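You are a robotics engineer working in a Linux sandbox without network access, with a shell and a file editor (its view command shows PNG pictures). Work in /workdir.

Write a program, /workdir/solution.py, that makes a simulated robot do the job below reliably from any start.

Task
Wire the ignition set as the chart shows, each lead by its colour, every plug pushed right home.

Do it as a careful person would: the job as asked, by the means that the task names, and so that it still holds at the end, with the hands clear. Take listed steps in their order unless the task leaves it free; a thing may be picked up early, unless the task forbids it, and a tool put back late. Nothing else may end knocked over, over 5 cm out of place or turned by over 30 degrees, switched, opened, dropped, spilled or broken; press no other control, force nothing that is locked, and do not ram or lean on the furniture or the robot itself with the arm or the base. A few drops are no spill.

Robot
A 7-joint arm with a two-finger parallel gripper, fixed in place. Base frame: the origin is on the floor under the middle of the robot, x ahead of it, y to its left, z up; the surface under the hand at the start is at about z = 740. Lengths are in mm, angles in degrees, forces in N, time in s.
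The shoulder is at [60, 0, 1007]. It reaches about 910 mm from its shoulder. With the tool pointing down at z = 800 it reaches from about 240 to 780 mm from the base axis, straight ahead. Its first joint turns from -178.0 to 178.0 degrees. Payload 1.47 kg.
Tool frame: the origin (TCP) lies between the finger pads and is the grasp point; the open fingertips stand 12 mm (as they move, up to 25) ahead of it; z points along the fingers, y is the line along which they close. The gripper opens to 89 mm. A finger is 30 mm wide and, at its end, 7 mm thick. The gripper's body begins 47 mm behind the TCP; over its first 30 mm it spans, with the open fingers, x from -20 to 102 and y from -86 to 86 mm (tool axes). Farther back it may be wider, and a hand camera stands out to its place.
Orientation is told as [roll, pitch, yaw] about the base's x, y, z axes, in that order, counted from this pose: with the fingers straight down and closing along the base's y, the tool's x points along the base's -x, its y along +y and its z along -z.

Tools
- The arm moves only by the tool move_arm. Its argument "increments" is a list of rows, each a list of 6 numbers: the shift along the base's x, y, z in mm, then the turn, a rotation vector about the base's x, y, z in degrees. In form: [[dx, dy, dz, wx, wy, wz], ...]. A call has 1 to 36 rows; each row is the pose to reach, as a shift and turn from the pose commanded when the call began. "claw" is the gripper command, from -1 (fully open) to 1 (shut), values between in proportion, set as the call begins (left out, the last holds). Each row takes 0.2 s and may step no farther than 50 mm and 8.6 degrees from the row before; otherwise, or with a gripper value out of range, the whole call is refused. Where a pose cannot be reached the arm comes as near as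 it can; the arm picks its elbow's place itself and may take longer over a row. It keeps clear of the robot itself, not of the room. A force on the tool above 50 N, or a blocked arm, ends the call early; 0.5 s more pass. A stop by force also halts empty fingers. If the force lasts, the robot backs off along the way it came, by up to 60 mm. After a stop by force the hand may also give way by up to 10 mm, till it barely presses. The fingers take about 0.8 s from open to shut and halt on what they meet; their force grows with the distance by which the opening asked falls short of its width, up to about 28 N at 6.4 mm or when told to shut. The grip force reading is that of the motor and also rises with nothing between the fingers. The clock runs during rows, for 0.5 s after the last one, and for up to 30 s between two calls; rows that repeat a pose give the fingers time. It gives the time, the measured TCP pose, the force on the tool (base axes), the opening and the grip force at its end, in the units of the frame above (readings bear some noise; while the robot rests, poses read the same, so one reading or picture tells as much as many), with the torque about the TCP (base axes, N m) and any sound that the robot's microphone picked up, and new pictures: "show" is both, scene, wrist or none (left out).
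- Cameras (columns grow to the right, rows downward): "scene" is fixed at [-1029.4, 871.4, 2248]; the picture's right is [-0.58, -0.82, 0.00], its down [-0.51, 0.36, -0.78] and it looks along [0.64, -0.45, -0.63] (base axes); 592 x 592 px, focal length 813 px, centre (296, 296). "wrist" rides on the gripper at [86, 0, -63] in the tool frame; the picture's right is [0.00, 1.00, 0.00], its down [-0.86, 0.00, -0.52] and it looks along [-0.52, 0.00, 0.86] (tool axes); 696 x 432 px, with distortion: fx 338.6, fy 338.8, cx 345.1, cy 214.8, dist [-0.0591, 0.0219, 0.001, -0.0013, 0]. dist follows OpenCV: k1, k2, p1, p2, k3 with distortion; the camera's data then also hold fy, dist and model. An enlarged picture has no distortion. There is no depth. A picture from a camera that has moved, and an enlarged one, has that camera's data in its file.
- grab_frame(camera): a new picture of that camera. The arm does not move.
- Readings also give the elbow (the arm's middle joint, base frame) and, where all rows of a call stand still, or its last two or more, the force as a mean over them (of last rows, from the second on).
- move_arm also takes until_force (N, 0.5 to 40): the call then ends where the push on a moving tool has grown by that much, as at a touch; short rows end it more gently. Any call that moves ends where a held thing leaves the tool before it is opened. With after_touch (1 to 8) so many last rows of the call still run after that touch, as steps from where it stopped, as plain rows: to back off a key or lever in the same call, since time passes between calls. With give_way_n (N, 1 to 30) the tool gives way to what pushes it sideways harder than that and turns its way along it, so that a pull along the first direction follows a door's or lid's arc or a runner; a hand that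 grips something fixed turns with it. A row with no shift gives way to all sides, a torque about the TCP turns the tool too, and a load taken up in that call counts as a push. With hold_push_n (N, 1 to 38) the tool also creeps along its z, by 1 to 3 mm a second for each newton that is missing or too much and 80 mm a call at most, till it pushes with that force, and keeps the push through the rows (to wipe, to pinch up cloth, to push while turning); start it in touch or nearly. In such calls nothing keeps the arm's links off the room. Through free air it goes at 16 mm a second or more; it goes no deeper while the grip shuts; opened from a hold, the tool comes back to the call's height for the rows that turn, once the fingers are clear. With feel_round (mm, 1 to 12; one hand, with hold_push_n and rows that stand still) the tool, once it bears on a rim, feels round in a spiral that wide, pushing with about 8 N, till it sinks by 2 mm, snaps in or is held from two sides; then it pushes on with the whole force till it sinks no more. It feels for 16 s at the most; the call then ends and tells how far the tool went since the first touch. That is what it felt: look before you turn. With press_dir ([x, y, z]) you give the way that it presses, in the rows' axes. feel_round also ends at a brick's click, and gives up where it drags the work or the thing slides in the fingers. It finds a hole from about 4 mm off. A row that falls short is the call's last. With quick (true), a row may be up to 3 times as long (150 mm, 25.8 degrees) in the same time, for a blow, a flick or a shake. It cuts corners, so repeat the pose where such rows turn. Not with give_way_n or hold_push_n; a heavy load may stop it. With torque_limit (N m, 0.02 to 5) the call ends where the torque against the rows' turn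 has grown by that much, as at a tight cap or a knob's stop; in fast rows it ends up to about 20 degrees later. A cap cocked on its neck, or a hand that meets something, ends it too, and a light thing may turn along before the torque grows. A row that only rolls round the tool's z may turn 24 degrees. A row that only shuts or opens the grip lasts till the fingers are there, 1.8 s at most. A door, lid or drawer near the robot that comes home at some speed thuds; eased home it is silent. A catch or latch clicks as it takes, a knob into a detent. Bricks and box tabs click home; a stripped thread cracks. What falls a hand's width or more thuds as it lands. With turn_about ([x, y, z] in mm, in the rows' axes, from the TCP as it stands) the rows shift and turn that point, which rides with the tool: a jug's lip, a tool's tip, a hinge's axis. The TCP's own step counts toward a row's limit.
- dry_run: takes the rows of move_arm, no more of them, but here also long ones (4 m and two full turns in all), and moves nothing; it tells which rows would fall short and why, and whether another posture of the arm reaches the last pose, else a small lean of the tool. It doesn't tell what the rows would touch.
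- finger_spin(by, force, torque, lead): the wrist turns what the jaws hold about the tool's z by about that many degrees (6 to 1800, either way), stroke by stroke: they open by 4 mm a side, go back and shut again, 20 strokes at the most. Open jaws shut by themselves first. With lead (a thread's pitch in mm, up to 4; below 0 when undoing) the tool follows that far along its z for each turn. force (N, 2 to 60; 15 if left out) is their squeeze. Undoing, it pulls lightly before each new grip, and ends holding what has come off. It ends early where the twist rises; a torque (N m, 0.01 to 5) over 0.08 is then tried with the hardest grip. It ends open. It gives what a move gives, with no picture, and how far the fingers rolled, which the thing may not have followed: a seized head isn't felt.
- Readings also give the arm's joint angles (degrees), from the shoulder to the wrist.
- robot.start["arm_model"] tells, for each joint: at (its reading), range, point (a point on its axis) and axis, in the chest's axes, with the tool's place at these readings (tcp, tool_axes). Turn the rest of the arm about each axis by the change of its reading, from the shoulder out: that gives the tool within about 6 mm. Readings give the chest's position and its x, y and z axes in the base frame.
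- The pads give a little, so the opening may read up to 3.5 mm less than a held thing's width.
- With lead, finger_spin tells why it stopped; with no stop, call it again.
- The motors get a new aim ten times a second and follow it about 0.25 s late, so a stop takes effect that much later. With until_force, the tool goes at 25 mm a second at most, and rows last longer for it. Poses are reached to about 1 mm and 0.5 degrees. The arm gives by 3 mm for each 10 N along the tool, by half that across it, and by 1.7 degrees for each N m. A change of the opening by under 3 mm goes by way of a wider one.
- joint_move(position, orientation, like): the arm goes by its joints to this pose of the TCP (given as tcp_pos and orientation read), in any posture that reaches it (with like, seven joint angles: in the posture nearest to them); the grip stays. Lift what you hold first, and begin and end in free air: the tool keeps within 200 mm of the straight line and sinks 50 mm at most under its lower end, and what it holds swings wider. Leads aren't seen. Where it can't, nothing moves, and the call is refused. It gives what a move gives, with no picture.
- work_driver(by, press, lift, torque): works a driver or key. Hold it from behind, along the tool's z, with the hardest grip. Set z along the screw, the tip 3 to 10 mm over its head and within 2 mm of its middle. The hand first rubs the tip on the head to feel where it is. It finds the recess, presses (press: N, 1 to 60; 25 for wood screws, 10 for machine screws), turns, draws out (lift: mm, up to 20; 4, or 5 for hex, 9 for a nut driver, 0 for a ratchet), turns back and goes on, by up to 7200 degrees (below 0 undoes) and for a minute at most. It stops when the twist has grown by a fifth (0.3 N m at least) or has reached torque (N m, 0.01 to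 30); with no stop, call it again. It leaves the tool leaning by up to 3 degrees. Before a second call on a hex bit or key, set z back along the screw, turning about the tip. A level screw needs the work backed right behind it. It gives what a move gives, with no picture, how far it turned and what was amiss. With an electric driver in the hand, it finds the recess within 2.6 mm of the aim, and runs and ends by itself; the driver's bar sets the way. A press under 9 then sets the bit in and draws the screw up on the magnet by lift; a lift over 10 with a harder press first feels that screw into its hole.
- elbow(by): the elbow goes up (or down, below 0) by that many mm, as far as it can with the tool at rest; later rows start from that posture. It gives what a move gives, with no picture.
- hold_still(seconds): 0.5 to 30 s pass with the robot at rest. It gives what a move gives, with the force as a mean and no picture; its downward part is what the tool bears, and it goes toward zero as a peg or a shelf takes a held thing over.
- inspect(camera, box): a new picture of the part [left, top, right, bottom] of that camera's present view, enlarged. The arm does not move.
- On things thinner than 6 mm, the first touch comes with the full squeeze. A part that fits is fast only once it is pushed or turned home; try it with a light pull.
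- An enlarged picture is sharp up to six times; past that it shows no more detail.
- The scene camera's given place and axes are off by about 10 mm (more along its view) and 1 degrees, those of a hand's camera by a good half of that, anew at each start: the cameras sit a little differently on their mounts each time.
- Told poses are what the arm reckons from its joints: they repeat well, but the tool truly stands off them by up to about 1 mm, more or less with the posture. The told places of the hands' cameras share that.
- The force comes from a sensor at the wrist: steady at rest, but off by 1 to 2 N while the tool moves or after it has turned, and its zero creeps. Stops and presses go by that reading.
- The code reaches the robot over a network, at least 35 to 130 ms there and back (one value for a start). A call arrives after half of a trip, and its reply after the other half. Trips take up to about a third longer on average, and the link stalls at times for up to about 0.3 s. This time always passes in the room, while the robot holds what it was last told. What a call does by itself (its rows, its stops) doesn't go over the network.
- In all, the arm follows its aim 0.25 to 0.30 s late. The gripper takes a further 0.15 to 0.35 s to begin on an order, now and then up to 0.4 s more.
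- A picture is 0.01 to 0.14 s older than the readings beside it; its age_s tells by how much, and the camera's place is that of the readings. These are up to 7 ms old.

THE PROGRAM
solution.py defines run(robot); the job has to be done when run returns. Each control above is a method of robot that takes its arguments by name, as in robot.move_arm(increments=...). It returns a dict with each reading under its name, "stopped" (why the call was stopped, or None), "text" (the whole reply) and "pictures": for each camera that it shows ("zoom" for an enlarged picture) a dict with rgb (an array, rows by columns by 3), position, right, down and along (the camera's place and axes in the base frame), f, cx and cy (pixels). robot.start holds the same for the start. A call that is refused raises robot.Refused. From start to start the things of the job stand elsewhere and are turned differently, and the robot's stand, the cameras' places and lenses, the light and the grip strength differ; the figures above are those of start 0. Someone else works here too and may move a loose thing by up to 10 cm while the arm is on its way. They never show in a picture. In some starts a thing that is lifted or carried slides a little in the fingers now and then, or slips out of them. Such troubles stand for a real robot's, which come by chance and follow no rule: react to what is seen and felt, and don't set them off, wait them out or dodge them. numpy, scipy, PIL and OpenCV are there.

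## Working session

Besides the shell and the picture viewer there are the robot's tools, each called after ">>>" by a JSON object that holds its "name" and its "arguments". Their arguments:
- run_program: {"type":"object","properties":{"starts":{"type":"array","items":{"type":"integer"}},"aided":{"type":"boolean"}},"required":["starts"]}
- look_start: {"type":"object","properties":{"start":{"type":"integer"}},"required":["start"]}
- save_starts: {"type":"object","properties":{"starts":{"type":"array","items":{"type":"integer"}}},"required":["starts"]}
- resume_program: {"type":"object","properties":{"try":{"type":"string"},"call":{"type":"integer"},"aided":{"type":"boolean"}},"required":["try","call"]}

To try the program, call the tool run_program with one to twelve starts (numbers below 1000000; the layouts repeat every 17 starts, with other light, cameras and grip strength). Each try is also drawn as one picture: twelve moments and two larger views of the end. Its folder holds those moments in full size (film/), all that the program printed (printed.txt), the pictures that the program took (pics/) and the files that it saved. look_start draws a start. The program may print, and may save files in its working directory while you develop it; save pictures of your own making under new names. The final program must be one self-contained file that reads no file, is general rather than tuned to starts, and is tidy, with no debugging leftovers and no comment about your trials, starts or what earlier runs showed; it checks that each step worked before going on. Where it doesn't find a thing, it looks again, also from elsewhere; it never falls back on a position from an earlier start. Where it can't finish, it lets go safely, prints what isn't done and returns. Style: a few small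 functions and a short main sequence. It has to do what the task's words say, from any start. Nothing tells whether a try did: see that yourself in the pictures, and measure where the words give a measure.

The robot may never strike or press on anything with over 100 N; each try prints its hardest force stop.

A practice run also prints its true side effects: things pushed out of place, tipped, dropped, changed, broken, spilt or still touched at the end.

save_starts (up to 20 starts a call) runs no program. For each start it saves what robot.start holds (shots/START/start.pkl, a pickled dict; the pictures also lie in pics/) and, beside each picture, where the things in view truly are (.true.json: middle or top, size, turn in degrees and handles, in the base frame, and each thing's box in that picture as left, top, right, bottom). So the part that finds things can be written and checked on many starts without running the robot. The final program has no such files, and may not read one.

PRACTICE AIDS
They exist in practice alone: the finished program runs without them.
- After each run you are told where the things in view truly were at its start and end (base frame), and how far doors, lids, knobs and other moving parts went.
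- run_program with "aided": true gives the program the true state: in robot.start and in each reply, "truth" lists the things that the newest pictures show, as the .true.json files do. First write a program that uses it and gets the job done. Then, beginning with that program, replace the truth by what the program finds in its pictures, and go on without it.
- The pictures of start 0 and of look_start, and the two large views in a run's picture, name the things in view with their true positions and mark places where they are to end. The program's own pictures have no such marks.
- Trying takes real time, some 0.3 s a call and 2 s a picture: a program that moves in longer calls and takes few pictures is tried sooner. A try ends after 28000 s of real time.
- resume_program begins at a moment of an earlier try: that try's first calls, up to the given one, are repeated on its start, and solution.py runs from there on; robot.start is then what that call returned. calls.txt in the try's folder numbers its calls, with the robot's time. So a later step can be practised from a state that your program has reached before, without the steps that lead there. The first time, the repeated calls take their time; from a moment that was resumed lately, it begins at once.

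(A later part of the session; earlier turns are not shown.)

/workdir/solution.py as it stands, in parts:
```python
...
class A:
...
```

>>> {"name": "run_program", "arguments": {"starts": [3], "aided": true}}

```text
start 3: the program ran to its end; ended at 19 s after 14 calls; force stops 0; side effects: none; picture: runs/003_start3/film.png
truly, at the start (base frame, mm): red lead middle [536.0, 316.0, 743.0]; red plug middle [647.0, 355.0, 746.0], turned -79.0 degrees; red plug middle [657.0, 304.0, 746.0], turned -79.0 degrees; blue lead middle [324.0, 259.0, 743.0]; blue plug middle [422.0, 328.0, 746.0], turned -67.0 degrees; blue plug middle [442.0, 280.0, 747.0], turned -67.0 degrees; yellow lead middle [345.0, -267.0, 743.0]; yellow plug middle [464.0, -282.0, 746.0], turned -110.0 degrees; yellow plug middle [446.0, -331.0, 746.0], turned -110.0 degrees; green lead middle [397.0, -228.0, 747.0]; green plug middle [549.0, -273.0, 746.0], turned -97.0 degrees; wiring chart middle [702.0, -2.0, 873.0], turned -93.0 degrees
truly, at the end (base frame, mm): red lead middle [536.0, 316.0, 743.0]; red plug middle [647.0, 355.0, 746.0], turned -79.0 degrees; red plug middle [657.0, 304.0, 746.0], turned -79.0 degrees; blue lead middle [324.0, 259.0, 743.0]; blue plug middle [422.0, 328.0, 746.0], turned -67.0 degrees; blue plug middle [442.0, 280.0, 747.0], turned -67.0 degrees; yellow lead middle [345.0, -267.0, 743.0]; yellow plug middle [464.0, -282.0, 746.0], turned -110.0 degrees; yellow plug middle [446.0, -331.0, 746.0], turned -110.0 degrees; green lead middle [397.0, -228.0, 747.0]; green plug middle [549.0, -273.0, 746.0], turned -97.0 degrees; wiring chart middle [702.0, -2.0, 873.0], turned -93.0 degrees
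truly, parts that move: brown mailer right inner wall turns from 90 (shut) to 0 (open) degrees: -0 at the start, -0 to -0 on the way, -0 at the end; brown mailer right wall top turns from 90 (shut) to 0 (open) degrees: -0 at the start, -0 to -0 on the way, -0 at the end
-45.0, -112.8, 119.3, -53.5, 54.3, -159.0]
elbow: [82.8, -226.2, 1200.0]
joints allow a turn about the tool's z of: [360.0, -20.0]
chest position: [0.1, -0.1, 1007.0]
chest axes: [[1.0, 0.0, 0.0], [0.0, 1.0, 0.0], [0.0, 0.0, 1.0]]
time_s: 18.9
tcp_pos: [464.2, -282.1, 900.5]
orientation: [-0.1, 0.0, -19.9]
wrist_force: [0.0, 0.0, 0.2]
moment: [0.0, -0.01, 0.0]
opening: 30.8
finger_force: 0.0
joint angles: [73.9, -37.5, -97.5, 115.4, -41.6, 65.7, -165.5]
elbow: [58.9, -190.9, 1235.0]
joints allow a turn about the tool's z of: [360.0, -20.0]
chest position: [0.1, -0.1, 1007.0]
chest axes: [[1.0, 0.0, 0.0], [0.0, 1.0, 0.0], [0.0, 0.0, 1.0]]
[{'name': 'red lead', 'centre': [536.0, 316.0, 743.0], 'corners': [[627.0, 351.0, 746.0], [456.0, 331.0, 742.0], [460.0, 290.0, 742.0], [637.0, 300.0, 746.0]], 'top_z': 746.0}, {'name': 'red plug', 'centre': [647.0, 355.0, 746.0], 'size': [13.0, 13.0, 46.0], 'yaw': -79.0, 'tilt': 90, 'foot_top_z': [740.0, 753.0]}, {'name': 'red plug', 'centre': [657.0, 304.0, 746.0], 'size': [13.0, 13.0, 46.0], 'yaw': -79.0, 'tilt': 90, 'foot_top_z': [740.0, 753.0]}, {'name': 'blue lead', 'centre': [324.0, 259.0, 743.0], 'corners': [[403.0, 320.0, 746.0], [244.0, 245.0, 742.0], [255.0, 214.0, 742.0], [423.0, 272.0, 746.0]], 'top_z': 746.0}, {'name': 'blue plug', 'centre': [422.0, 328.0, 746.0], 'size': [13.0, 13.0, 46.0], 'yaw': -67.0, 'tilt': 90, 'foot_top_z': [740.0, 753.0]}, {'name': 'blue plug', 'centre': [442.0, 280.0, 747.0], 'size': [13.0, 13.0, 46.0], 'yaw': -67.0, 'tilt': 90, 'foot_top_z':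 [740.0, 753.0]}, {'name': 'yellow lead', 'centre': [345.0, -267.0, 743.0], 'corners': [[281.0, -220.0, 742.0], [269.0, -259.0, 742.0], [426.0, -324.0, 746.0], [444.0, -275.0, 746.0]], 'top_z': 746.0}, {'name': 'yellow plug', 'centre': [464.0, -282.0, 746.0], 'size': [13.0, 13.0, 46.0], 'yaw': -110.0, 'tilt': 90, 'foot_top_z': [740.0, 753.0]}, {'name': 'yellow plug', 'centre': [446.0, -331.0, 746.0], 'size': [13.0, 13.0, 46.0], 'yaw': -110.0, 'tilt': 90, 'foot_top_z': [740.0, 753.0]}, {'name': 'green lead', 'centre': [397.0, -228.0, 747.0], 'corners': [[323.0, -196.0, 744.0], [316.0, -244.0, 746.0], [528.0, -271.0, 746.0], [455.0, -175.0, 764.0]], 'top_z': 765.0}, {'name': 'green plug', 'centre': [549.0, -273.0, 746.0], 'size': [13.0, 13.0, 46.0], 'yaw': -97.0, 'tilt': 90, 'foot_top_z': [740.0, 753.0]}, {'name': 'wiring chart', 'centre': [702.0, -2.0, 873.0], 'size': [420.0, 193.0, 265.0], 'yaw': -93.0, 'tilt': 0, 'foot_top_z': [740.0, 1005.0]}]
```

```bash
cd /workdir; ls -R runs/003_start3; cat runs/003_start3/calls.txt; grep -v chest runs/003_start3/printed.txt | head -130 | cut -c1-200; python3 -c "
from PIL import Image
import glob
fs=sorted(glob.glob('runs/003_start3/pics/*.png'))
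print([(f[-14:],Image.open(f).size) for f in fs])
"
```

```text
runs/003_start3:
calls.txt
film
film.png
out.pkl
pics
printed.txt
solution.py

runs/003_start3/film:
00_0s.png
01_0s.png
02_6s.png
03_6s.png
04_6s.png
05_12s.png
06_12s.png
07_17s.png
08_17s.png
09_17s.png
10_19s.png
11_19s.png

runs/003_start3/pics:
000_scene.json
000_scene.png
000_wrist.json
000_wrist.png
001_wrist.json
001_wrist.png
002_wrist.json
002_wrist.png
003_wrist.json
003_wrist.png
004_zoom.json
004_zoom.png
005_wrist.json
005_wrist.png
007_zoom.json
007_zoom.png
008_wrist.json
008_wrist.png
009_wrist.json
009_wrist.png
010_wrist.json
010_wrist.png
012_wrist.json
012_wrist.png
013_wrist.json
013_wrist.png
014_wrist.json
014_wrist.png
016_zoom.json
016_zoom.png
017_wrist.json
017_wrist.png
1 1.3 s move_arm
2 2.8 s move_arm
3 4.1 s move_arm
4 4.2 s inspect
5 6.0 s move_arm
6 6.1 s inspect
7 8.0 s move_arm
8 10.5 s move_arm
9 12.2 s move_arm
10 13.9 s move_arm
11 15.6 s move_arm
12 17.3 s move_arm
13 17.4 s inspect
14 18.9 s move_arm
time_s: 1.3
tcp_pos: [449.4, -0.3, 1000.6]
orientation: [0.0, 0.0, 0.0]
wrist_force: [0.0, 0.0, 0.1]
moment: [0.0, 0.02, -0.01]
opening: 88.7
finger_force: 0.1
joint angles: [75.1, -40.2, -59.5, 126.1, -34.5, 79.4, -149.9]
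elbow: [59.9, -175.0, 1248.0]
joints allow a turn about the tool's z of: [350.0, -50.0]
time_s: 2.8
tcp_pos: [419.6, -0.4, 900.1]
orientation: [0.0, 0.2, 0.0]
wrist_force: [0.2, 0.1, 0.1]
moment: [-0.02, 0.03, -0.01]
opening: 88.7
finger_force: 0.0
joint angles: [72.2, -42.0, -66.1, 142.1, -42.3, 65.3, -146.0]
elbow: [50.1, -185.9, 1239.1]
joints allow a turn about the tool's z of: [350.0, -40.0]
time_s: 4.1
tcp_pos: [419.8, -0.5, 830.0]
orientation: [-0.1, 0.2, -0.1]
wrist_force: [0.1, 0.1, 0.4]
moment: [-0.02, 0.02, -0.02]
opening: 88.7
finger_force: 0.0
joint angles: [79.7, -37.1, -80.7, 146.4, -48.6, 52.5, -143.8]
elbow: [81.0, -176.0, 1246.0]
joints allow a turn about the tool's z of: [350.0, -40.0]
time_s: 6.0
tcp_pos: [420.0, -0.2, 829.6]
orientation: [-0.2, -25.0, 0.0]
wrist_force: [-0.5, 0.2, 0.1]
moment: [-0.04, -0.06, -0.01]
opening: 88.7
finger_force: 0.1
joint angles: [57.9, -33.0, -72.8, 161.9, -85.0, 23.7, -119.8]
elbow: [24.8, -150.9, 1261.1]
joints allow a turn about the tool's z of: [360.0, -50.0]
time_s: 8.0
tcp_pos: [419.8, 150.6, 830.2]
orientation: [-0.2, -25.0, 0.0]
wrist_force: [-0.5, 0.3, 0.0]
moment: [-0.03, -0.05, -0.02]
opening: 88.7
finger_force: 0.1
joint angles: [83.5, -16.7, -64.9, 155.7, -75.1, 22.9, -94.8]
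elbow: [100.1, -68.1, 1294.0]
joints allow a turn about the tool's z of: [280.0, -80.0]
time_s: 10.5
tcp_pos: [419.5, -150.5, 830.5]
orientation: [0.0, -25.0, -0.1]
wrist_force: [-0.3, 0.1, -0.2]
moment: [-0.02, -0.05, -0.02]
opening: 88.7
finger_force: 0.0
joint angles: [46.8, -44.0, -87.5, 155.4, -78.2, 26.3, -155.1]
elbow: [-40.2, -183.2, 1219.0]
joints allow a turn about the tool's z of: [360.0, -20.0]
time_s: 12.2
tcp_pos: [420.2, -150.3, 900.3]
orientation: [-0.1, 0.1, 0.0]
wrist_force: [-0.1, -0.2, 0.0]
moment: [0.01, 0.01, 0.0]
opening: 88.7
finger_force: 0.0
joint angles: [57.9, -40.7, -73.0, 136.4, -43.4, 65.4, -168.6]
elbow: [7.1, -178.9, 1239.1]
joints allow a turn about the tool's z of: [360.0, -20.0]
time_s: 13.9
tcp_pos: [463.5, -282.5, 830.3]
orientation: [-0.2, 0.2, -20.1]
wrist_force: [0.0, 0.1, -0.1]
moment: [-0.02, -0.02, -0.01]
opening: 44.5
finger_force: 0.0
joint angles: [80.0, -41.5, -107.4, 118.6, -48.4, 58.1, -161.8]
elbow: [74.2, -210.9, 1215.8]
joints allow a turn about the tool's z of: [360.0, -20.0]
time_s: 15.6
tcp_pos: [463.9, -282.1, 789.9]
orientation: [-0.1, 0.1, -20.0]
wrist_force: [-0.1, 0.0, -0.1]
moment: [0.01, -0.03, -0.01]
opening: 0.0
finger_force: 20.9
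joint angles: [83.4, -45.0, -112.8, 119.3, -53.6, 54.3, -159.0]
elbow: [82.8, -226.2, 1200.0]
joints allow a turn about the tool's z of: [360.0, -20.0]
time_s: 17.3
tcp_pos: [463.9, -282.1, 789.9]
orientation: [-0.1, 0.1, -20.0]
wrist_force: [-0.1, -0.1, -0.1]
mean force: [-0.14, -0.05, -0.06]
moment: [0.02, -0.04, 0.0]
opening: 30.8
finger_force: 0.0
joint angles: [83.4, -45.0, -112.8, 119.3, -53.5, 54.3, -159.0]
elbow: [82.8, -226.2, 1200.0]
joints allow a turn about the tool's z of: [360.0, -20.0]
time_s: 18.9
tcp_pos: [464.2, -282.1, 900.5]
orientation: [-0.1, 0.0, -19.9]
wrist_force: [0.0, 0.0, 0.2]
moment: [0.0, -0.01, 0.0]
opening: 30.8
finger_force: 0.0
joint angles: [73.9, -37.5, -97.5, 115.4, -41.6, 65.7, -165.5]
elbow: [58.9, -190.9, 1235.0]
joints allow a turn about the tool's z of: [360.0, -20.0]
[{'name': 'red lead', 'centre': [536.0, 316.0, 743.0], 'corners': [[627.0, 351.0, 746.0], [456.0, 331.0, 742.0], [460.0, 290.0, 742.0], [637.0, 300.0, 746.0]], 'top_z': 746.0}, {'name': 'red plug', 'c
[('/000_scene.png', (592, 592)), ('/000_wrist.png', (696, 432)), ('/001_wrist.png', (696, 432)), ('/002_wrist.png', (696, 432)), ('/003_wrist.png', (696, 432)), ('s/004_zoom.png', (696, 434)), ('/005_wrist.png', (696, 432)), ('s/007_zoom.png', (696, 434)), ('/008_wrist.png', (696, 432)), ('/009_wrist.png', (696, 432)), ('/010_wrist.png', (696, 432)), ('/012_wrist.png', (696, 432)), ('/013_wrist.png', (696, 432)), ('/014_wrist.png', (696, 432)), ('s/016_zoom.png', (696, 434)), ('/017_wrist.png', (696, 432))]
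```

View /workdir/runs/003_start3/film.png

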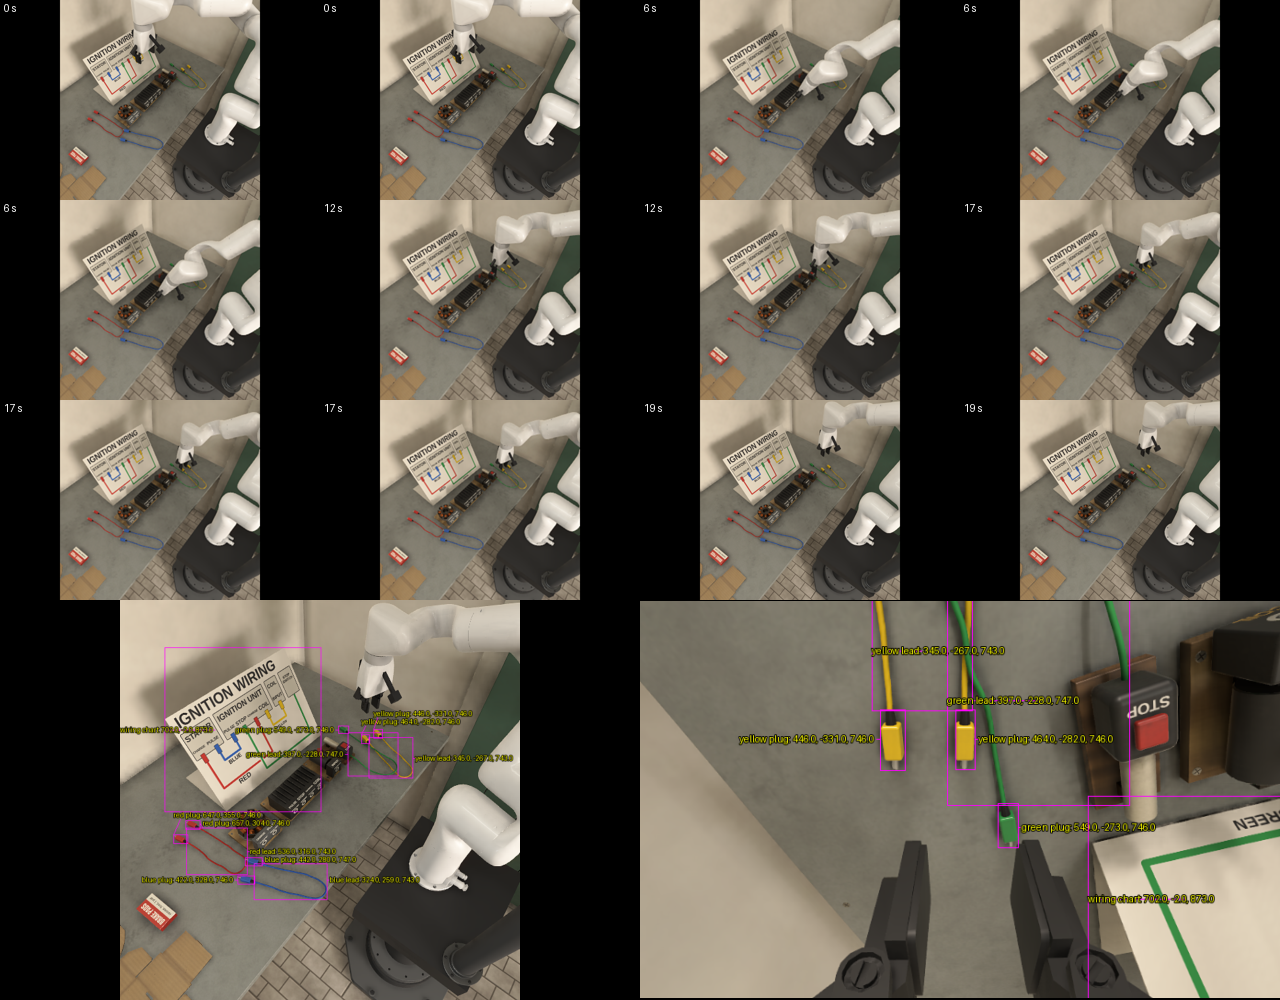

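```bash
cd /workdir; cat > mont.py <<'EOF'
import sys
from PIL import Image
out=sys.argv[1]; nc=int(sys.argv[2]); fs=sys.argv[3:]
ims=[Image.open(f).convert('RGB') for f in fs]
w=max(i.size[0] for i in ims); h=max(i.size[1] for i in ims)
W=Image.new('RGB',(w*nc,h*((len(ims)+nc-1)//nc)))
for j,i in enumerate(ims): W.paste(i,(w*(j%nc),h*(j//nc)))
W.save(out)
EOF
cd runs/003_start3/pics; python3 /workdir/mont.py /workdir/v/a.png 2 001_wrist.png 002_wrist.png 003_wrist.png 004_zoom.png 005_wrist.png 007_zoom.png;  python3 /workdir/mont.py /workdir/v/b.png 2 008_wrist.png 009_wrist.png 010_wrist.png 012_wrist.png 013_wrist.png 016_zoom.png; cat 004_zoom.json 003_wrist.json
```

```text
{"position": [334.5, 0.0, 892.5], "right": [-0.0007, 1.0, -0.0016], "down": [0.8577, 0.0015, 0.5143], "along": [0.5143, -0.001, -0.8577], "f": 760.5, "cx": 335.7, "cy": 263.0, "age_s": 0.029}{"position": [334.6, -0.1, 892.5], "right": [-0.0006, 1.0, -0.0017], "down": [0.8579, 0.0015, 0.5138], "along": [0.5138, -0.0011, -0.8579], "f": 338.6, "cx": 345.1, "cy": 214.8, "fy": 338.8, "dist": [-0.0591, 0.0219, 0.001, -0.0013, 0], "model": "radial", "age_s": 0.033}
```

View /workdir/v/a.png

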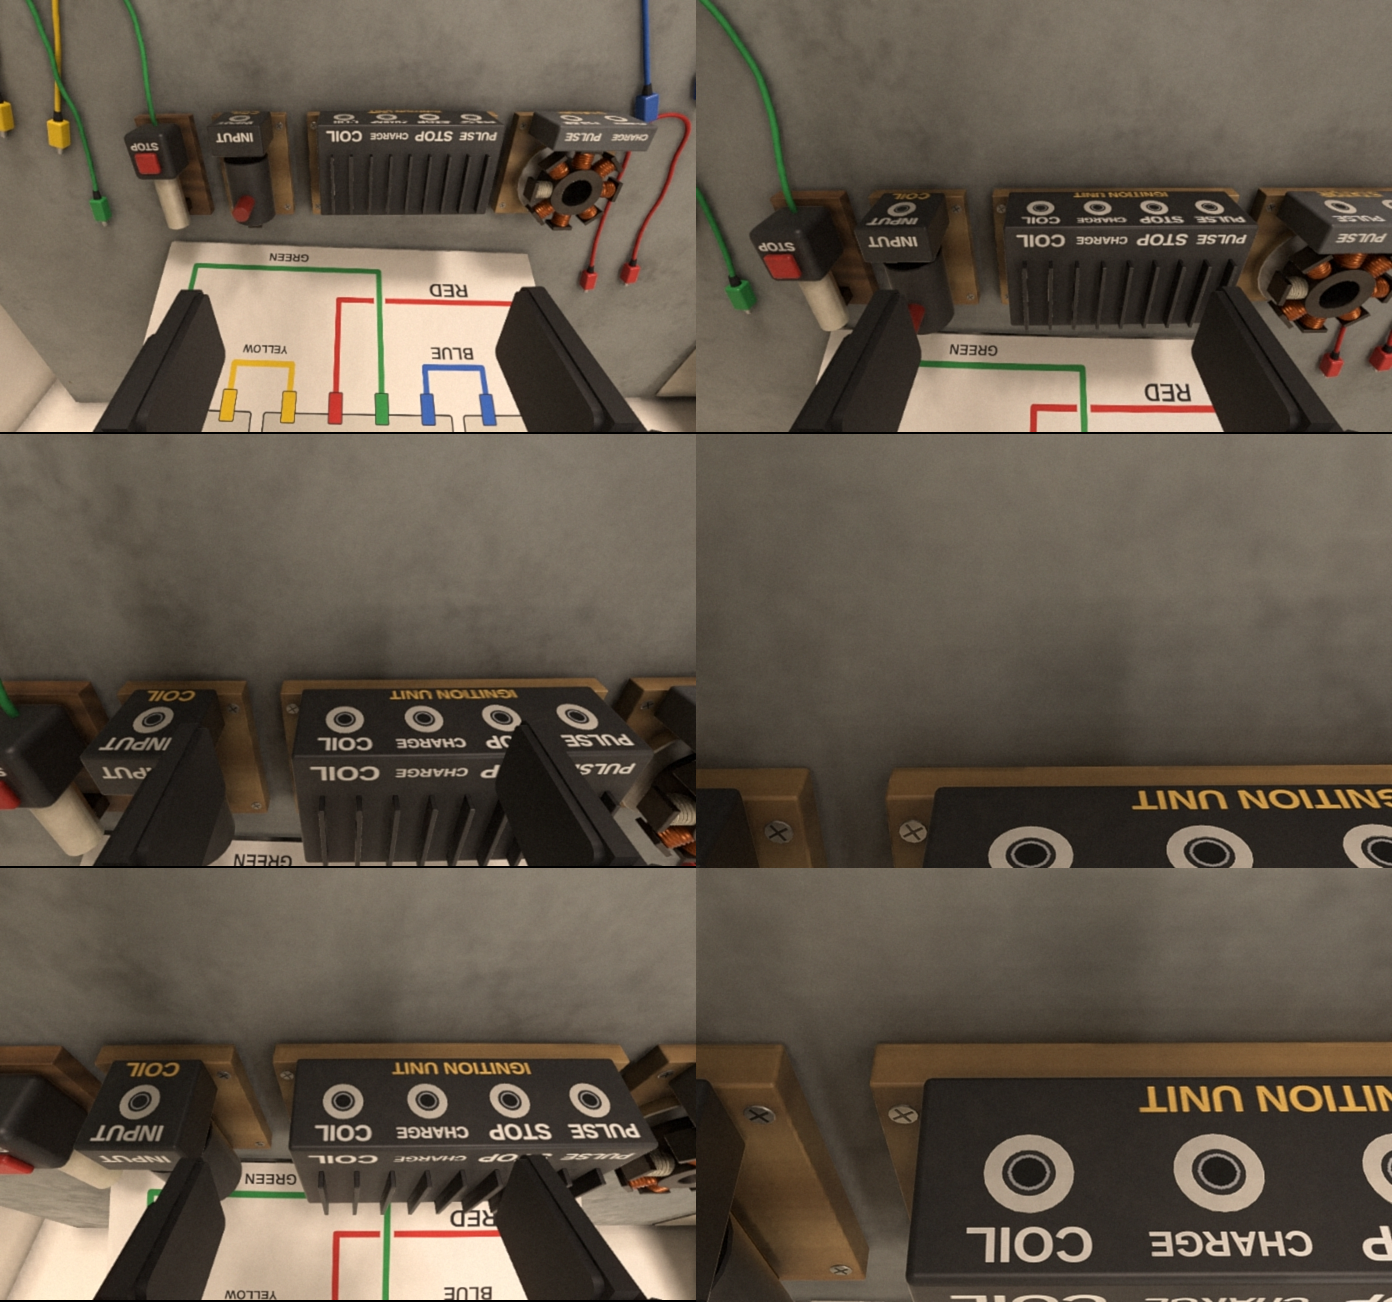

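View /workdir/v/b.png

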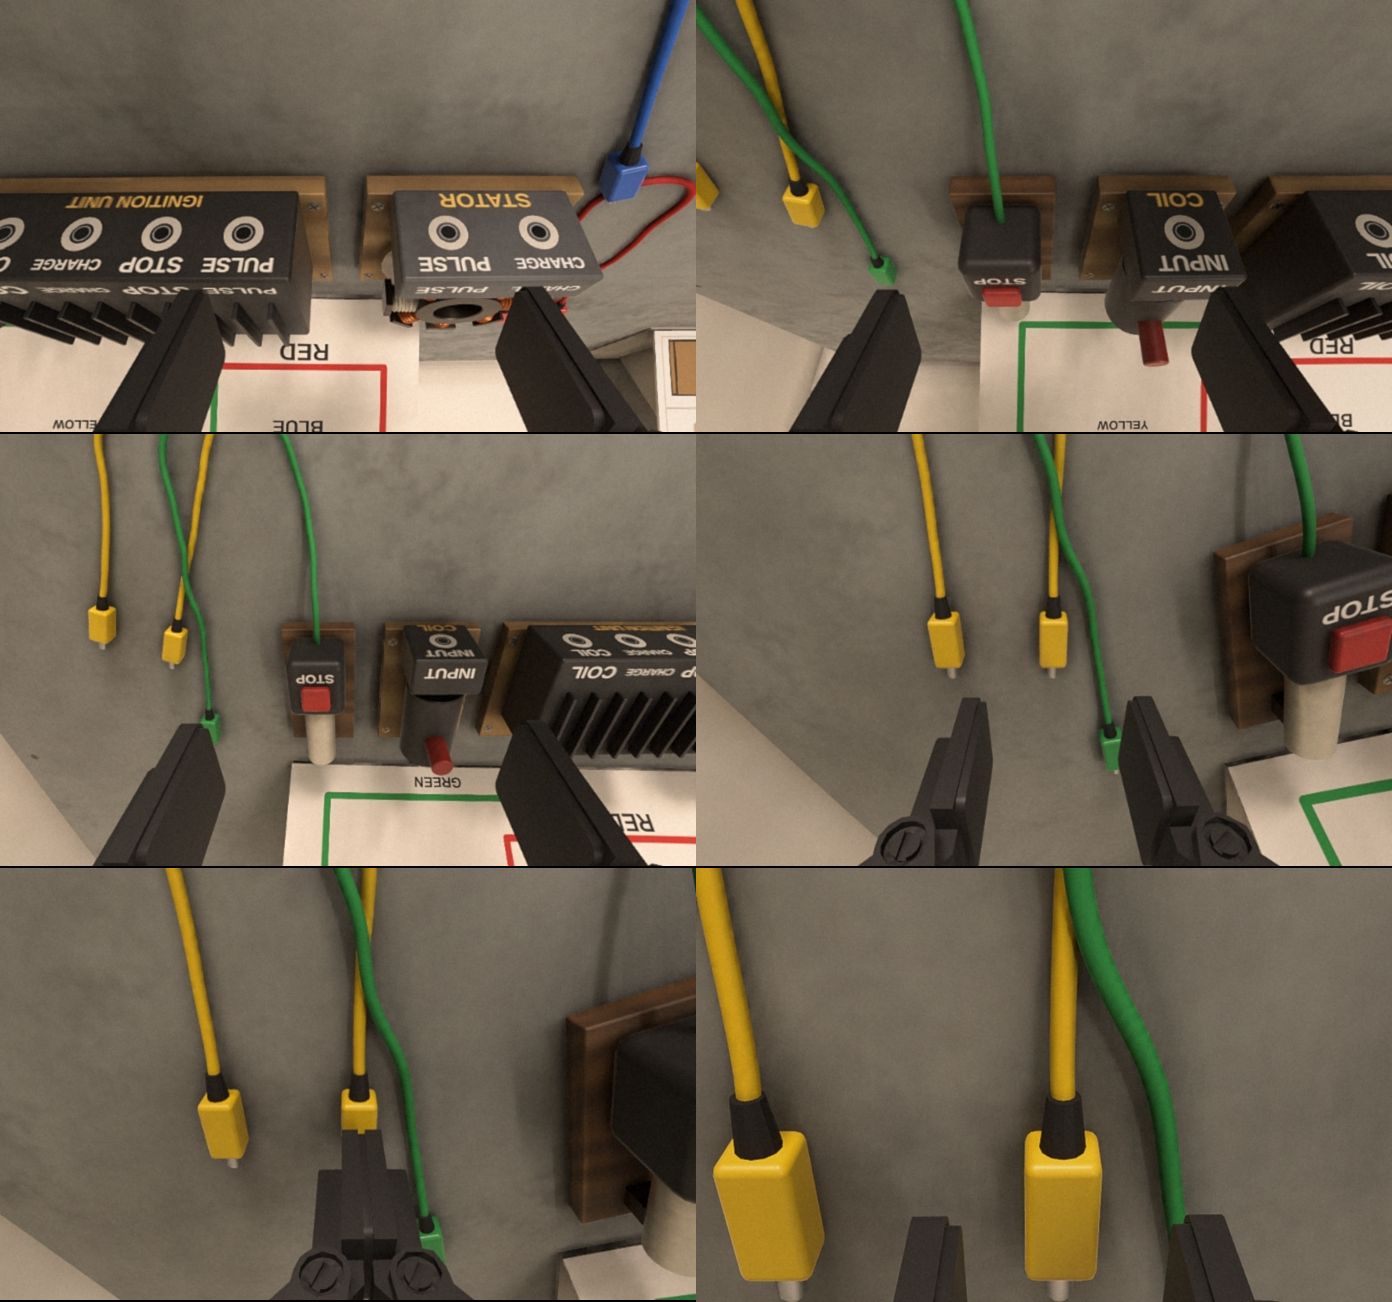

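```bash
cd /workdir; cat > lib.py <<'EOF'
import numpy as np, cv2, pickle
from scipy.spatial.transform import Rotation as Rot
from scipy.optimize import least_squares
R0=np.diag([-1.,1,-1])
def toolR(o): return Rot.from_euler('xyz',o,degrees=True).as_matrix()@R0
def norm_xy(pic,uv):
    uv=np.asarray(uv,float).reshape(-1,2)
    K=np.array([[pic['f'],0,pic['cx']],[0,pic.get('fy',pic['f']),pic['cy']],[0,0,1]])
    d=np.array(pic.get('dist',np.zeros(5)),float)
    return cv2.undistortPointsIter(uv.reshape(-1,1,2),K,d,None,None,(cv2.TERM_CRITERIA_COUNT,20,0)).reshape(-1,2)
def axes(pic): return np.array([pic['right'],pic['down'],pic['along']]).T
def rings(pic):
    g=pic['rgb'].min(axis=2)
    g=cv2.GaussianBlur(g,(0,0),0.7)
    out=[]
    for th in (90,110,130):
        cs,h=cv2.findContours((g>th).astype(np.uint8),cv2.RETR_CCOMP,cv2.CHAIN_APPROX_NONE)
        for c,hh in zip(cs,h[0]):
            if hh[3]>=0 or hh[2]<0 or len(c)<30: continue
            e=cv2.fitEllipse(c); a=cv2.contourArea(c)
            if abs(a/(np.pi*e[1][0]*e[1][1]/4)-1)>0.03: continue
            ci=cs[hh[2]]
            if len(ci)<8: continue
            ei=cv2.fitEllipse(ci)
            r=max(ei[1])/max(e[1])
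            if np.hypot(e[0][0]-ei[0][0],e[0][1]-ei[0][1])>0.05*max(e[1]): continue
            if any(np.hypot(e[0][0]-o[0][0],e[0][1]-o[0][1])<3 for o in out): continue
            out.append((e[0],e[1],r))
    return sorted(out)
EOF
python3 -c "
from lib import *
out=pickle.load(open('runs/003_start3/out.pkl','rb'))
for i,o in enumerate(out):
    p=list(o['pictures'].values())[0]
    print(i,o.get('tcp_pos'),list(o.keys()) if i in(3,) else '')
    for c,ax,r in rings(p):
        n=norm_xy(p,c)[0]; d=axes(p)@np.r_[n,1]; P=p['position']+d*(775-p['position'][2])/d[2]
        print('   ',np.round(c,1),np.round(ax,1),round(r,2),P.round(1), round(max(ax)/p['f']*(775-p['position'][2])/d[2],1))
"
```

```text
0 [449.4, -0.3, 1000.6] 
1 [419.6, -0.4, 900.1] 
    [344.3 207.8] [12.4 25.9] 0.66 [ 4.418e+02 -5.000e-01  7.750e+02] 16.5
    [346.  240.3] [11.5 14.5] 0.6 [4.671e+02 6.000e-01 7.750e+02] 9.8
    [401.4 207.4] [12.9 26.1] 0.68 [441.4  36.  775. ] 16.7
    [457.8 207. ] [12. 27.] 0.63 [441.1  72.4 775. ] 17.2
    [460.4 239.2] [ 9.9 13.4] 0.65 [466.2  78.5 775. ] 9.0
    [513.3 206.8] [11.3 28.3] 0.62 [440.8 108.7 775. ] 18.0
    [644.3 206.4] [10.4 32.9] 0.52 [440.1 197.5 775. ] 20.9
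2 [419.8, -0.5, 830.0] 
    [344.5 285.4] [25.  36.2] 0.66 [ 4.431e+02 -5.000e-01  7.750e+02] 16.7
    [346.4 309.6] [11.8 16.1] 0.58 [4.589e+02 4.000e-01 7.750e+02] 7.8
    [347.  339.1] [12.7 20.9] 0.58 [480.6   0.9 775. ] 10.8
    [423.7 284.6] [24.3 37.7] 0.63 [442.6  36.3 775. ] 17.4
    [501.  283.4] [22.7 38.5] 0.65 [442.2  72.7 775. ] 17.8
    [577.  282.4] [20.2 42.9] 0.62 [442.  109.6 775. ] 19.8
3 None ['stopped', 'text', '2.25 times; it has an f, cx and cy of its own', 'truth', 'pictures']
    [513.1 418.7] [24.5 38.7] 0.92 [442.1  36.3 775. ] 7.9
4 [420.0, -0.2, 829.6] 
    [138.8 233.8] [27.1 40.3] 0.73 [441.8 -90.5 775. ] 17.4
    [342.7 233.2] [33.8 39.2] 0.63 [440.6  -1.  775. ] 16.8
    [344.8 264.6] [15.8 17.3] 0.62 [ 4.714e+02 -1.000e-01  7.750e+02] 8.7
    [345.4 290.9] [ 8.3 21.3] 0.52 [5.073e+02 2.000e-01 7.750e+02] 12.6
    [427.1 232.8] [33.1 40.2] 0.62 [440.1  35.2 775. ] 17.2
    [509.5 232.4] [30.7 41.7] 0.61 [439.7  71.1 775. ] 17.8
    [512.6 263.4] [13.9 18.3] 0.64 [470.3  85.3 775. ] 9.2
    [589.4 231.9] [28.3 43.7] 0.61 [439.2 106.8 775. ] 18.5
5 None 
    [332.5 304. ] [33.7 39.8] 0.91 [440.4  -0.8 775. ] 7.6
    [337.2 376.2] [35.5 38.6] 0.63 [4.72e+02 2.00e-01 7.75e+02] 8.7
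    [522.7 303. ] [33.3 41.6] 0.89 [439.8  35.3 775. ] 7.9
6 [419.8, 150.6, 830.2] 
    [ 81.1 233.7] [27.4 44. ] 0.63 [442.7  32.5 775. ] 19.1
    [143.8 264.4] [13.2 18.6] 0.65 [473.8  45.7 775. ] 9.5
    [161.  233.5] [30.1 42.2] 0.62 [442.2  69.5 775. ] 18.3
    [243.1 233.2] [32.5 40.5] 0.62 [441.7 106.2 775. ] 17.5
    [447.9 232.5] [32.4 40.5] 0.62 [440.5 194.9 775. ] 17.4
    [464.8 200. ] [11.8 15.7] 0.81 [416.9 195.3 775. ] 5.8
    [538.4 232.1] [29.9 42.4] 0.61 [440.  234.8 775. ] 18.1
7 [419.5, -150.5, 830.5] 
    [678.9 229.9] [24.9 41.8] 0.71 [439.2  -1.7 775. ] 17.9
8 [420.2, -150.3, 900.3] 
    [577.1 206.3] [10.4 29.6] 0.63 [440.3   1.  775. ] 18.8
    [594.5 237.9] [ 9.1 14.6] 0.72 [465.4  22.7 775. ] 9.8
    [630.3 206.2] [ 9.8 31.5] 0.62 [440.   37.3 775. ] 20.0
9 [463.5, -282.5, 830.3] 
    [654.8 175.2] [13.7 22.1] 0.6 [ 473.7 -157.3  775. ] 8.3
10 [463.9, -282.1, 789.9] 
11 [463.9, -282.1, 789.9] 
12 None Traceback (most recent call last):
  File "<string>", line 7, in <module>
    for c,ax,r in rings(p):
                  ~~~~~^^^
  File "/workdir/lib.py", line 18, in rings
    for c,hh in zip(cs,h[0]):
                       ~^^^
TypeError: 'NoneType' object is not subscriptable
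```

```bash
cd /workdir; cat > kin.py <<'EOF'
from lib import *
class Kin:
    def __init__(s,start):
        m=start['arm_model']; s.at=np.array(m['at']); s.lim=np.array(m['range']); s.P=np.array(m['point']); s.A=np.array(m['axis'])
        s.A/=np.linalg.norm(s.A,axis=1)[:,None]
        s.tcp=np.array(m['tcp']); s.T=np.array(m['tool_axes']).T; s.c=np.array(start['chest position'])
    def fk(s,q):
        Rs=Rot.from_rotvec(s.A*np.radians(q-s.at)[:,None]).as_matrix()
        R=np.eye(3); t=np.zeros(3); ax=[];pt=[]
        for i in range(7):
            ax.append(R@s.A[i]); pt.append(R@s.P[i]+t)
            t=t+R@(s.P[i]-Rs[i]@s.P[i]); R=R@Rs[i]
        p=R@s.tcp+t; ax=np.array(ax); pt=np.array(pt)
        J=np.vstack([np.cross(ax,p-pt).T,ax.T*300])
        return p+s.c,R@s.T,J,pt+s.c
    def ik(s,p,R,q,margin=3):
        q=np.array(q,float)
        for it in range(100):
            pp,RR,J,_=s.fk(q)
            e=np.r_[p-pp,300*Rot.from_matrix(R@RR.T).as_rotvec()]
            if np.linalg.norm(e)<0.3: return q
            free=np.ones(7,bool)
            for k in range(3):
                Jf=J*free
                dq=np.degrees(Jf.T@np.linalg.solve(Jf@Jf.T+100*np.eye(6),e))
                bad=((q<=s.lim[:,0]+margin)&(dq<0))|((q>=s.lim[:,1]-margin)&(dq>0))
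                if not bad.any(): break
                free&=~bad
            dq*=min(1,15/np.abs(dq).max())
            q=np.clip(q+dq,s.lim[:,0]+margin,s.lim[:,1]-margin)
        return None
if __name__=='__main__':
    st=pickle.load(open('shots/0/start.pkl','rb')); k=Kin(st)
    for i in range(1,5):
        s2=pickle.load(open(f'shots/{i}/start.pkl','rb')); print(k.fk(np.array(s2['joint angles']))[0],s2['tcp_pos'])
    for r in (400,500,600,680,720,760,800,830,860):
        for pitch in (0,-10,-20,-30):
            res=[]
            for br in (-1,1):
                ok=[]
                q=np.array([0,0,0,100,0,70,br*130.])
                for dy in range(50,-61,-5):
                    q2=k.ik(np.array([60+r,0,766]),toolR([0,pitch,br*dy]),q)
                    if q2 is None: break
                    q=q2; ok.append(br*dy)
                res.append((ok[-1],q.round().astype(int).tolist()) if ok else None)
            print(r,pitch,res)
EOF
python3 kin.py
```

```text
[ 371.38143338  123.14193081 1084.65519971] [370.9, 123.4, 1084.2]
[ 222.23931873 -319.51784533 1079.73910091] [222.5, -319.5, 1079.5]
[ 517.65660422   16.09867467 1037.8480889 ] [517.8, 16.4, 1038.1]
[ 297.09292733 -407.20132429 1012.32961249] [296.9, -406.9, 1012.5]
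400 0 [(40, [-81, 56, 80, 137, -71, 59, -172]), (-40, [81, 56, -81, 137, 71, 60, 172])]
400 -10 [(40, [-90, 59, 81, 143, -79, 51, -172]), (-40, [90, 60, -81, 143, 79, 51, 172])]
400 -20 [(35, [-86, 35, 67, 149, -71, 15, -172]), (-35, [86, 35, -67, 149, 71, 15, 172])]
400 -30 [(60, [-59, 39, 45, 120, -172, -26, -89]), (-60, [59, 39, -45, 120, 172, -26, 90])]
500 0 [(35, [-65, 62, 74, 116, -70, 65, -172]), (-35, [65, 62, -74, 116, 70, 65, 172])]
500 -10 [(35, [-71, 59, 72, 123, -72, 50, -172]), (-35, [71, 59, -72, 123, 72, 50, 172])]
500 -20 [(35, [-74, 54, 67, 129, -74, 32, -172]), (-35, [74, 54, -67, 129, 74, 32, 172])]
500 -30 [(60, [-39, 48, 32, 95, -170, -36, -86]), (-60, [39, 48, -32, 95, 170, -36, 86])]
600 0 [(30, [-52, 85, 86, 90, -85, 86, -172]), (-30, [52, 85, -86, 90, 85, 86, 172])]
600 -10 [(30, [-57, 71, 73, 100, -75, 61, -172]), (-30, [57, 71, -73, 100, 75, 61, 172])]
600 -20 [(30, [-60, 63, 64, 108, -72, 40, -172]), (-30, [60, 63, -64, 108, 72, 40, 172])]
600 -30 [(30, [-58, 55, 53, 113, -69, 18, -172]), (-30, [58, 55, -53, 113, 69, 18, 172])]
680 0 [(15, [-29, 72, 59, 63, -58, 73, -172]), (-15, [29, 72, -59, 63, 58, 73, 172])]
680 -10 [(20, [-39, 68, 60, 78, -62, 58, -172]), (-20, [39, 68, -60, 78, 62, 58, 172])]
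680 -20 [(25, [-49, 73, 67, 87, -74, 49, -172]), (-25, [49, 73, -67, 87, 74, 49, 172])]
680 -30 [(25, [-48, 64, 53, 95, -66, 25, -172]), (-25, [48, 64, -53, 95, 66, 25, 172])]
720 0 [(5, [-15, 80, 54, 34, -54, 80, -172]), (-5, [15, 80, -54, 34, 54, 80, 172])]
720 -10 [(15, [-30, 73, 59, 62, -61, 62, -172]), (-15, [30, 74, -59, 62, 61, 62, 172])]
720 -20 [(20, [-39, 73, 61, 76, -67, 48, -172]), (-20, [39, 73, -61, 76, 67, 48, 172])]
720 -30 [(20, [-38, 64, 46, 85, -58, 24, -172]), (-20, [38, 64, -46, 86, 58, 24, 172])]
760 0 [None, None]
760 -10 [None, None]
760 -20 [(15, [-31, 78, 61, 60, -66, 52, -172]), (-15, [31, 78, -61, 60, 67, 52, 172])]
760 -30 [(20, [-40, 81, 65, 70, -76, 41, -172]), (-20, [40, 81, -65, 70, 76, 41, 172])]
800 0 [None, None]
800 -10 [None, None]
800 -20 [None, None]
800 -30 [None, None]
830 0 [None, None]
830 -10 [None, None]
830 -20 [None, None]
830 -30 [None, None]
860 0 [None, None]
860 -10 [None, None]
860 -20 [None, None]
860 -30 [None, None]
```

```bash
cd /workdir; cat > head.py <<'EOF'
import numpy as np, pickle
from scipy.spatial.transform import Rotation as Rot
R0=np.diag([-1.,1,-1])
def rot(o): return Rot.from_euler('xyz',o,degrees=True)
OUT=[]
def brief(r):
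    t=[l for l in r['text'].split('\n') if not l.startswith(('chest','elbow','joints allow','moment','truth'))]
    print(' | '.join(t))
def claw(w): return 1-2*w/88.9
class A:
    def __init__(s,robot):
        s.r=robot; s.last=robot.start; s.p=np.array(s.last['tcp_pos'],float); s.R=rot(s.last['orientation'])
    def go(s,p,o,step=40,hold=1,**k):
        p=np.array(p,float); R=rot(o); d=p-s.p; w=(R*s.R.inv()).as_rotvec(degrees=True)
        n=int(max(1,np.ceil(np.linalg.norm(d)/step),np.ceil(np.linalg.norm(w)/8)))
        rows=[list(np.r_[d,w]*(i+1)/n) for i in range(n)]
        rows+= [rows[-1]]*hold
        s.last=s.r.move_arm(increments=rows,**k); s.p=p; s.R=R
        if s.last['stopped']: s.p=np.array(s.last['tcp_pos']); s.R=rot(s.last['orientation'])
        brief(s.last)
        return s.last
    def pic(s,tag,box=None):
        r=s.r.inspect(camera='wrist',box=box) if box else s.r.grab_frame(camera='wrist')
        p=list(r['pictures'].values())[0]
        OUT.append(dict(tag=tag,pic=p,tcp=s.last['tcp_pos'],ori=s.last['orientation'],opening=s.last['opening'],truth=r.get('truth')))
        return p
def save(): pickle.dump(OUT,open('out.pkl','wb'))
EOF
cat head.py > solution.py; cat >> solution.py <<'EOF'
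def run(robot):
    a=A(robot)
    for p,o in [([420,50,900],[0,0,0]),([400,50,850],[0,0,0]),([400,50,800],[0,0,0]),([400,120,800],[0,0,0]),([400,200,800],[0,0,0]),([400,200,850],[0,0,0]),
                ([380,200,850],[0,0,-25]),([380,120,850],[0,0,25]),([380,120,830],[0,-20,0]),([400,120,830],[0,-30,0]),([400,120,860],[15,-10,0]),([400,50,860],[-15,-10,0]),([400,-30,830],[0,-10,0])]:
        a.go(p,o,hold=3); a.pic('cal')
    a.go([350,100,800],[0,0,0])
    for w in (88.9,60,30,13,0):
        a.go([350,100,800],[0,0,0],claw=claw(w),hold=5); a.pic('fing')
        if w in (88.9,30,13,0):
            a.go([350,100,775],[0,0,0])
            a.go([350,100,745],[0,0,0],step=2,until_force=3)
            a.go([350,100,800],[0,0,0])
    a.go([422,328,850],[0,0,23],claw=claw(30),hold=3); a.pic('plug')
    a.go([422,328,800],[0,0,23],hold=3); a.pic('plug'); a.pic('plugz',[300,180,420,300])
    a.go([422,328,800],[0,-25,23],hold=3); a.pic('plug')
    a.go([412,328,790],[0,0,-40],hold=3); a.pic('plug'); a.pic('plugz',[280,200,440,320])
    a.go([422,328,800],[0,0,23],hold=3)
    save()
EOF
```

```text
(no output)
```

>>> {"name": "run_program", "arguments": {"starts": [3], "aided": true}}

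```text
start 3: the program ran to its end; ended at 74 s after 60 calls; force stops 0; side effects: none; picture: runs/004_start3/film.png
truly, at the start (base frame, mm): red lead middle [536.0, 316.0, 743.0]; red plug middle [647.0, 355.0, 746.0], turned -79.0 degrees; red plug middle [657.0, 304.0, 746.0], turned -79.0 degrees; blue lead middle [324.0, 259.0, 743.0]; blue plug middle [422.0, 328.0, 746.0], turned -67.0 degrees; blue plug middle [442.0, 280.0, 747.0], turned -67.0 degrees; yellow lead middle [345.0, -267.0, 743.0]; yellow plug middle [464.0, -282.0, 746.0], turned -110.0 degrees; yellow plug middle [446.0, -331.0, 746.0], turned -110.0 degrees; green lead middle [397.0, -228.0, 747.0]; green plug middle [549.0, -273.0, 746.0], turned -97.0 degrees; wiring chart middle [702.0, -2.0, 873.0], turned -93.0 degrees
truly, at the end (base frame, mm): red lead middle [536.0, 316.0, 743.0]; red plug middle [647.0, 355.0, 746.0], turned -79.0 degrees; red plug middle [657.0, 304.0, 746.0], turned -79.0 degrees; blue lead middle [324.0, 259.0, 743.0]; blue plug middle [422.0, 328.0, 746.0], turned -67.0 degrees; blue plug middle [442.0, 280.0, 747.0], turned -67.0 degrees; yellow lead middle [345.0, -267.0, 743.0]; yellow plug middle [464.0, -282.0, 746.0], turned -110.0 degrees; yellow plug middle [446.0, -331.0, 746.0], turned -110.0 degrees; green lead middle [397.0, -228.0, 747.0]; green plug middle [549.0, -273.0, 746.0], turned -97.0 degrees; brown mailer right inner wall middle [398.0, 536.0, 741.0], turned to -0.0 degrees (shut 90.0, open 0.0); brake pad box middle [530.0, 520.0, 749.0], turned 3.0 degrees; brown mailer right wall top middle [398.0, 570.0, 741.0], turned to -0.0 degrees (shut 90.0, open 0.0); brown mailer right outer wall middle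 [398.0, 605.0, 741.0], turned to -0.0 degrees (shut 90.0, open 0.0); brown mailer right back ear middle [480.0, 617.0, 741.0], turned to 0.0 degrees (shut 90.0, open 0.0)
truly, parts that move: brown mailer right inner wall turns from 90 (shut) to 0 (open) degrees: -0 at the start, -0 to -0 on the way, -0 at the end; brown mailer right wall top turns from 90 (shut) to 0 (open) degrees: -0 at the start, -0 to -0 on the way, -0 at the end; brown mailer right outer wall turns from 90 (shut) to 0 (open) degrees: -0 at the start, -0 to -0 on the way, -0 at the end; brown mailer right back ear turns from 90 (shut) to 0 (open) degrees: 0 at the start, 0 to 0 on the way, 0 at the end
s the tool got
time_s: 53.2 | tcp_pos: [350.0, 100.3, 799.4] | orientation: [0.1, 0.0, -0.1] | wrist_force: [-0.1, 0.2, -0.3] | opening: 12.8 | finger_force: 0.1 | joint angles: [85.9, -31.9, -74.3, 158.2, -48.7, 42.6, -125.8]
time_s: 55.5 | tcp_pos: [350.0, 100.3, 799.3] | orientation: [0.1, 0.0, -0.1] | wrist_force: [-0.2, 0.1, -0.1] | mean force: [-0.11, 0.14, -0.18] | opening: 0.0 | finger_force: 22.6 | joint angles: [85.9, -31.9, -74.3, 158.2, -48.6, 42.6, -125.8]
time_s: 56.8 | tcp_pos: [349.9, 100.2, 774.9] | orientation: [0.0, 0.0, -0.1] | wrist_force: [-0.1, 0.2, 0.0] | opening: 0.0 | finger_force: 22.7 | joint angles: [93.0, -26.2, -83.3, 158.7, -49.6, 35.2, -125.6]
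time_s: 59.0 | tcp_pos: [350.0, 100.4, 764.1] | orientation: [0.0, 0.0, -0.1] | wrist_force: [-0.1, 0.0, 0.1] | opening: 0.0 | finger_force: 22.8 | joint angles: [98.0, -23.9, -88.8, 158.7, -50.0, 31.9, -125.3] | stopped in row 8: the force on the tool changed by as much as was asked; the commanded pose now lies on the row's line, as far along as the tool got
time_s: 60.0 | tcp_pos: [349.8, 99.6, 799.9] | orientation: [0.1, 0.0, -0.1] | wrist_force: [-0.1, -0.2, -0.2] | opening: 0.0 | finger_force: 22.8 | joint angles: [85.0, -31.2, -73.4, 158.4, -47.7, 42.1, -126.6]
time_s: 62.8 | tcp_pos: [421.3, 327.5, 849.6] | orientation: [0.0, -0.1, 22.8] | wrist_force: [0.0, -0.1, -0.1] | mean force: [0.35, 0.0, -0.09] | opening: 30.1 | finger_force: 0.0 | joint angles: [157.3, -32.3, -109.5, 120.3, -38.3, 54.5, -133.6]
time_s: 64.6 | tcp_pos: [421.5, 327.5, 800.0] | orientation: [0.0, -0.1, 22.7] | wrist_force: [0.1, 0.0, 0.1] | mean force: [0.31, 0.0, -0.24] | opening: 30.1 | finger_force: 0.0 | joint angles: [163.3, -36.3, -117.7, 121.4, -44.1, 49.0, -130.1]
time_s: 67.0 | tcp_pos: [422.2, 328.1, 799.9] | orientation: [0.0, -25.2, 22.8] | wrist_force: [-0.4, -0.1, -0.1] | mean force: [-0.33, 0.01, -0.1] | opening: 30.1 | finger_force: 0.2 | joint angles: [160.5, -26.3, -120.2, 135.6, -84.0, 26.8, -93.5]
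time_s: 70.3 | tcp_pos: [412.0, 327.4, 790.2] | orientation: [0.0, -0.3, -40.0] | wrist_force: [-0.3, 0.1, -0.2] | mean force: [-0.28, 0.16, -0.1] | opening: 30.1 | finger_force: 0.2 | joint angles: [163.2, -37.5, -117.3, 122.8, -46.7, 48.5, -64.7]
time_s: 73.5 | tcp_pos: [422.3, 327.1, 800.1] | orientation: [0.2, -0.2, 22.9] | wrist_force: [0.1, -0.3, 0.0] | mean force: [0.08, -0.24, 0.08] | opening: 30.1 | finger_force: 0.0 | joint angles: [156.9, -46.7, -108.5, 120.1, -55.4, 56.8, -123.7]
```

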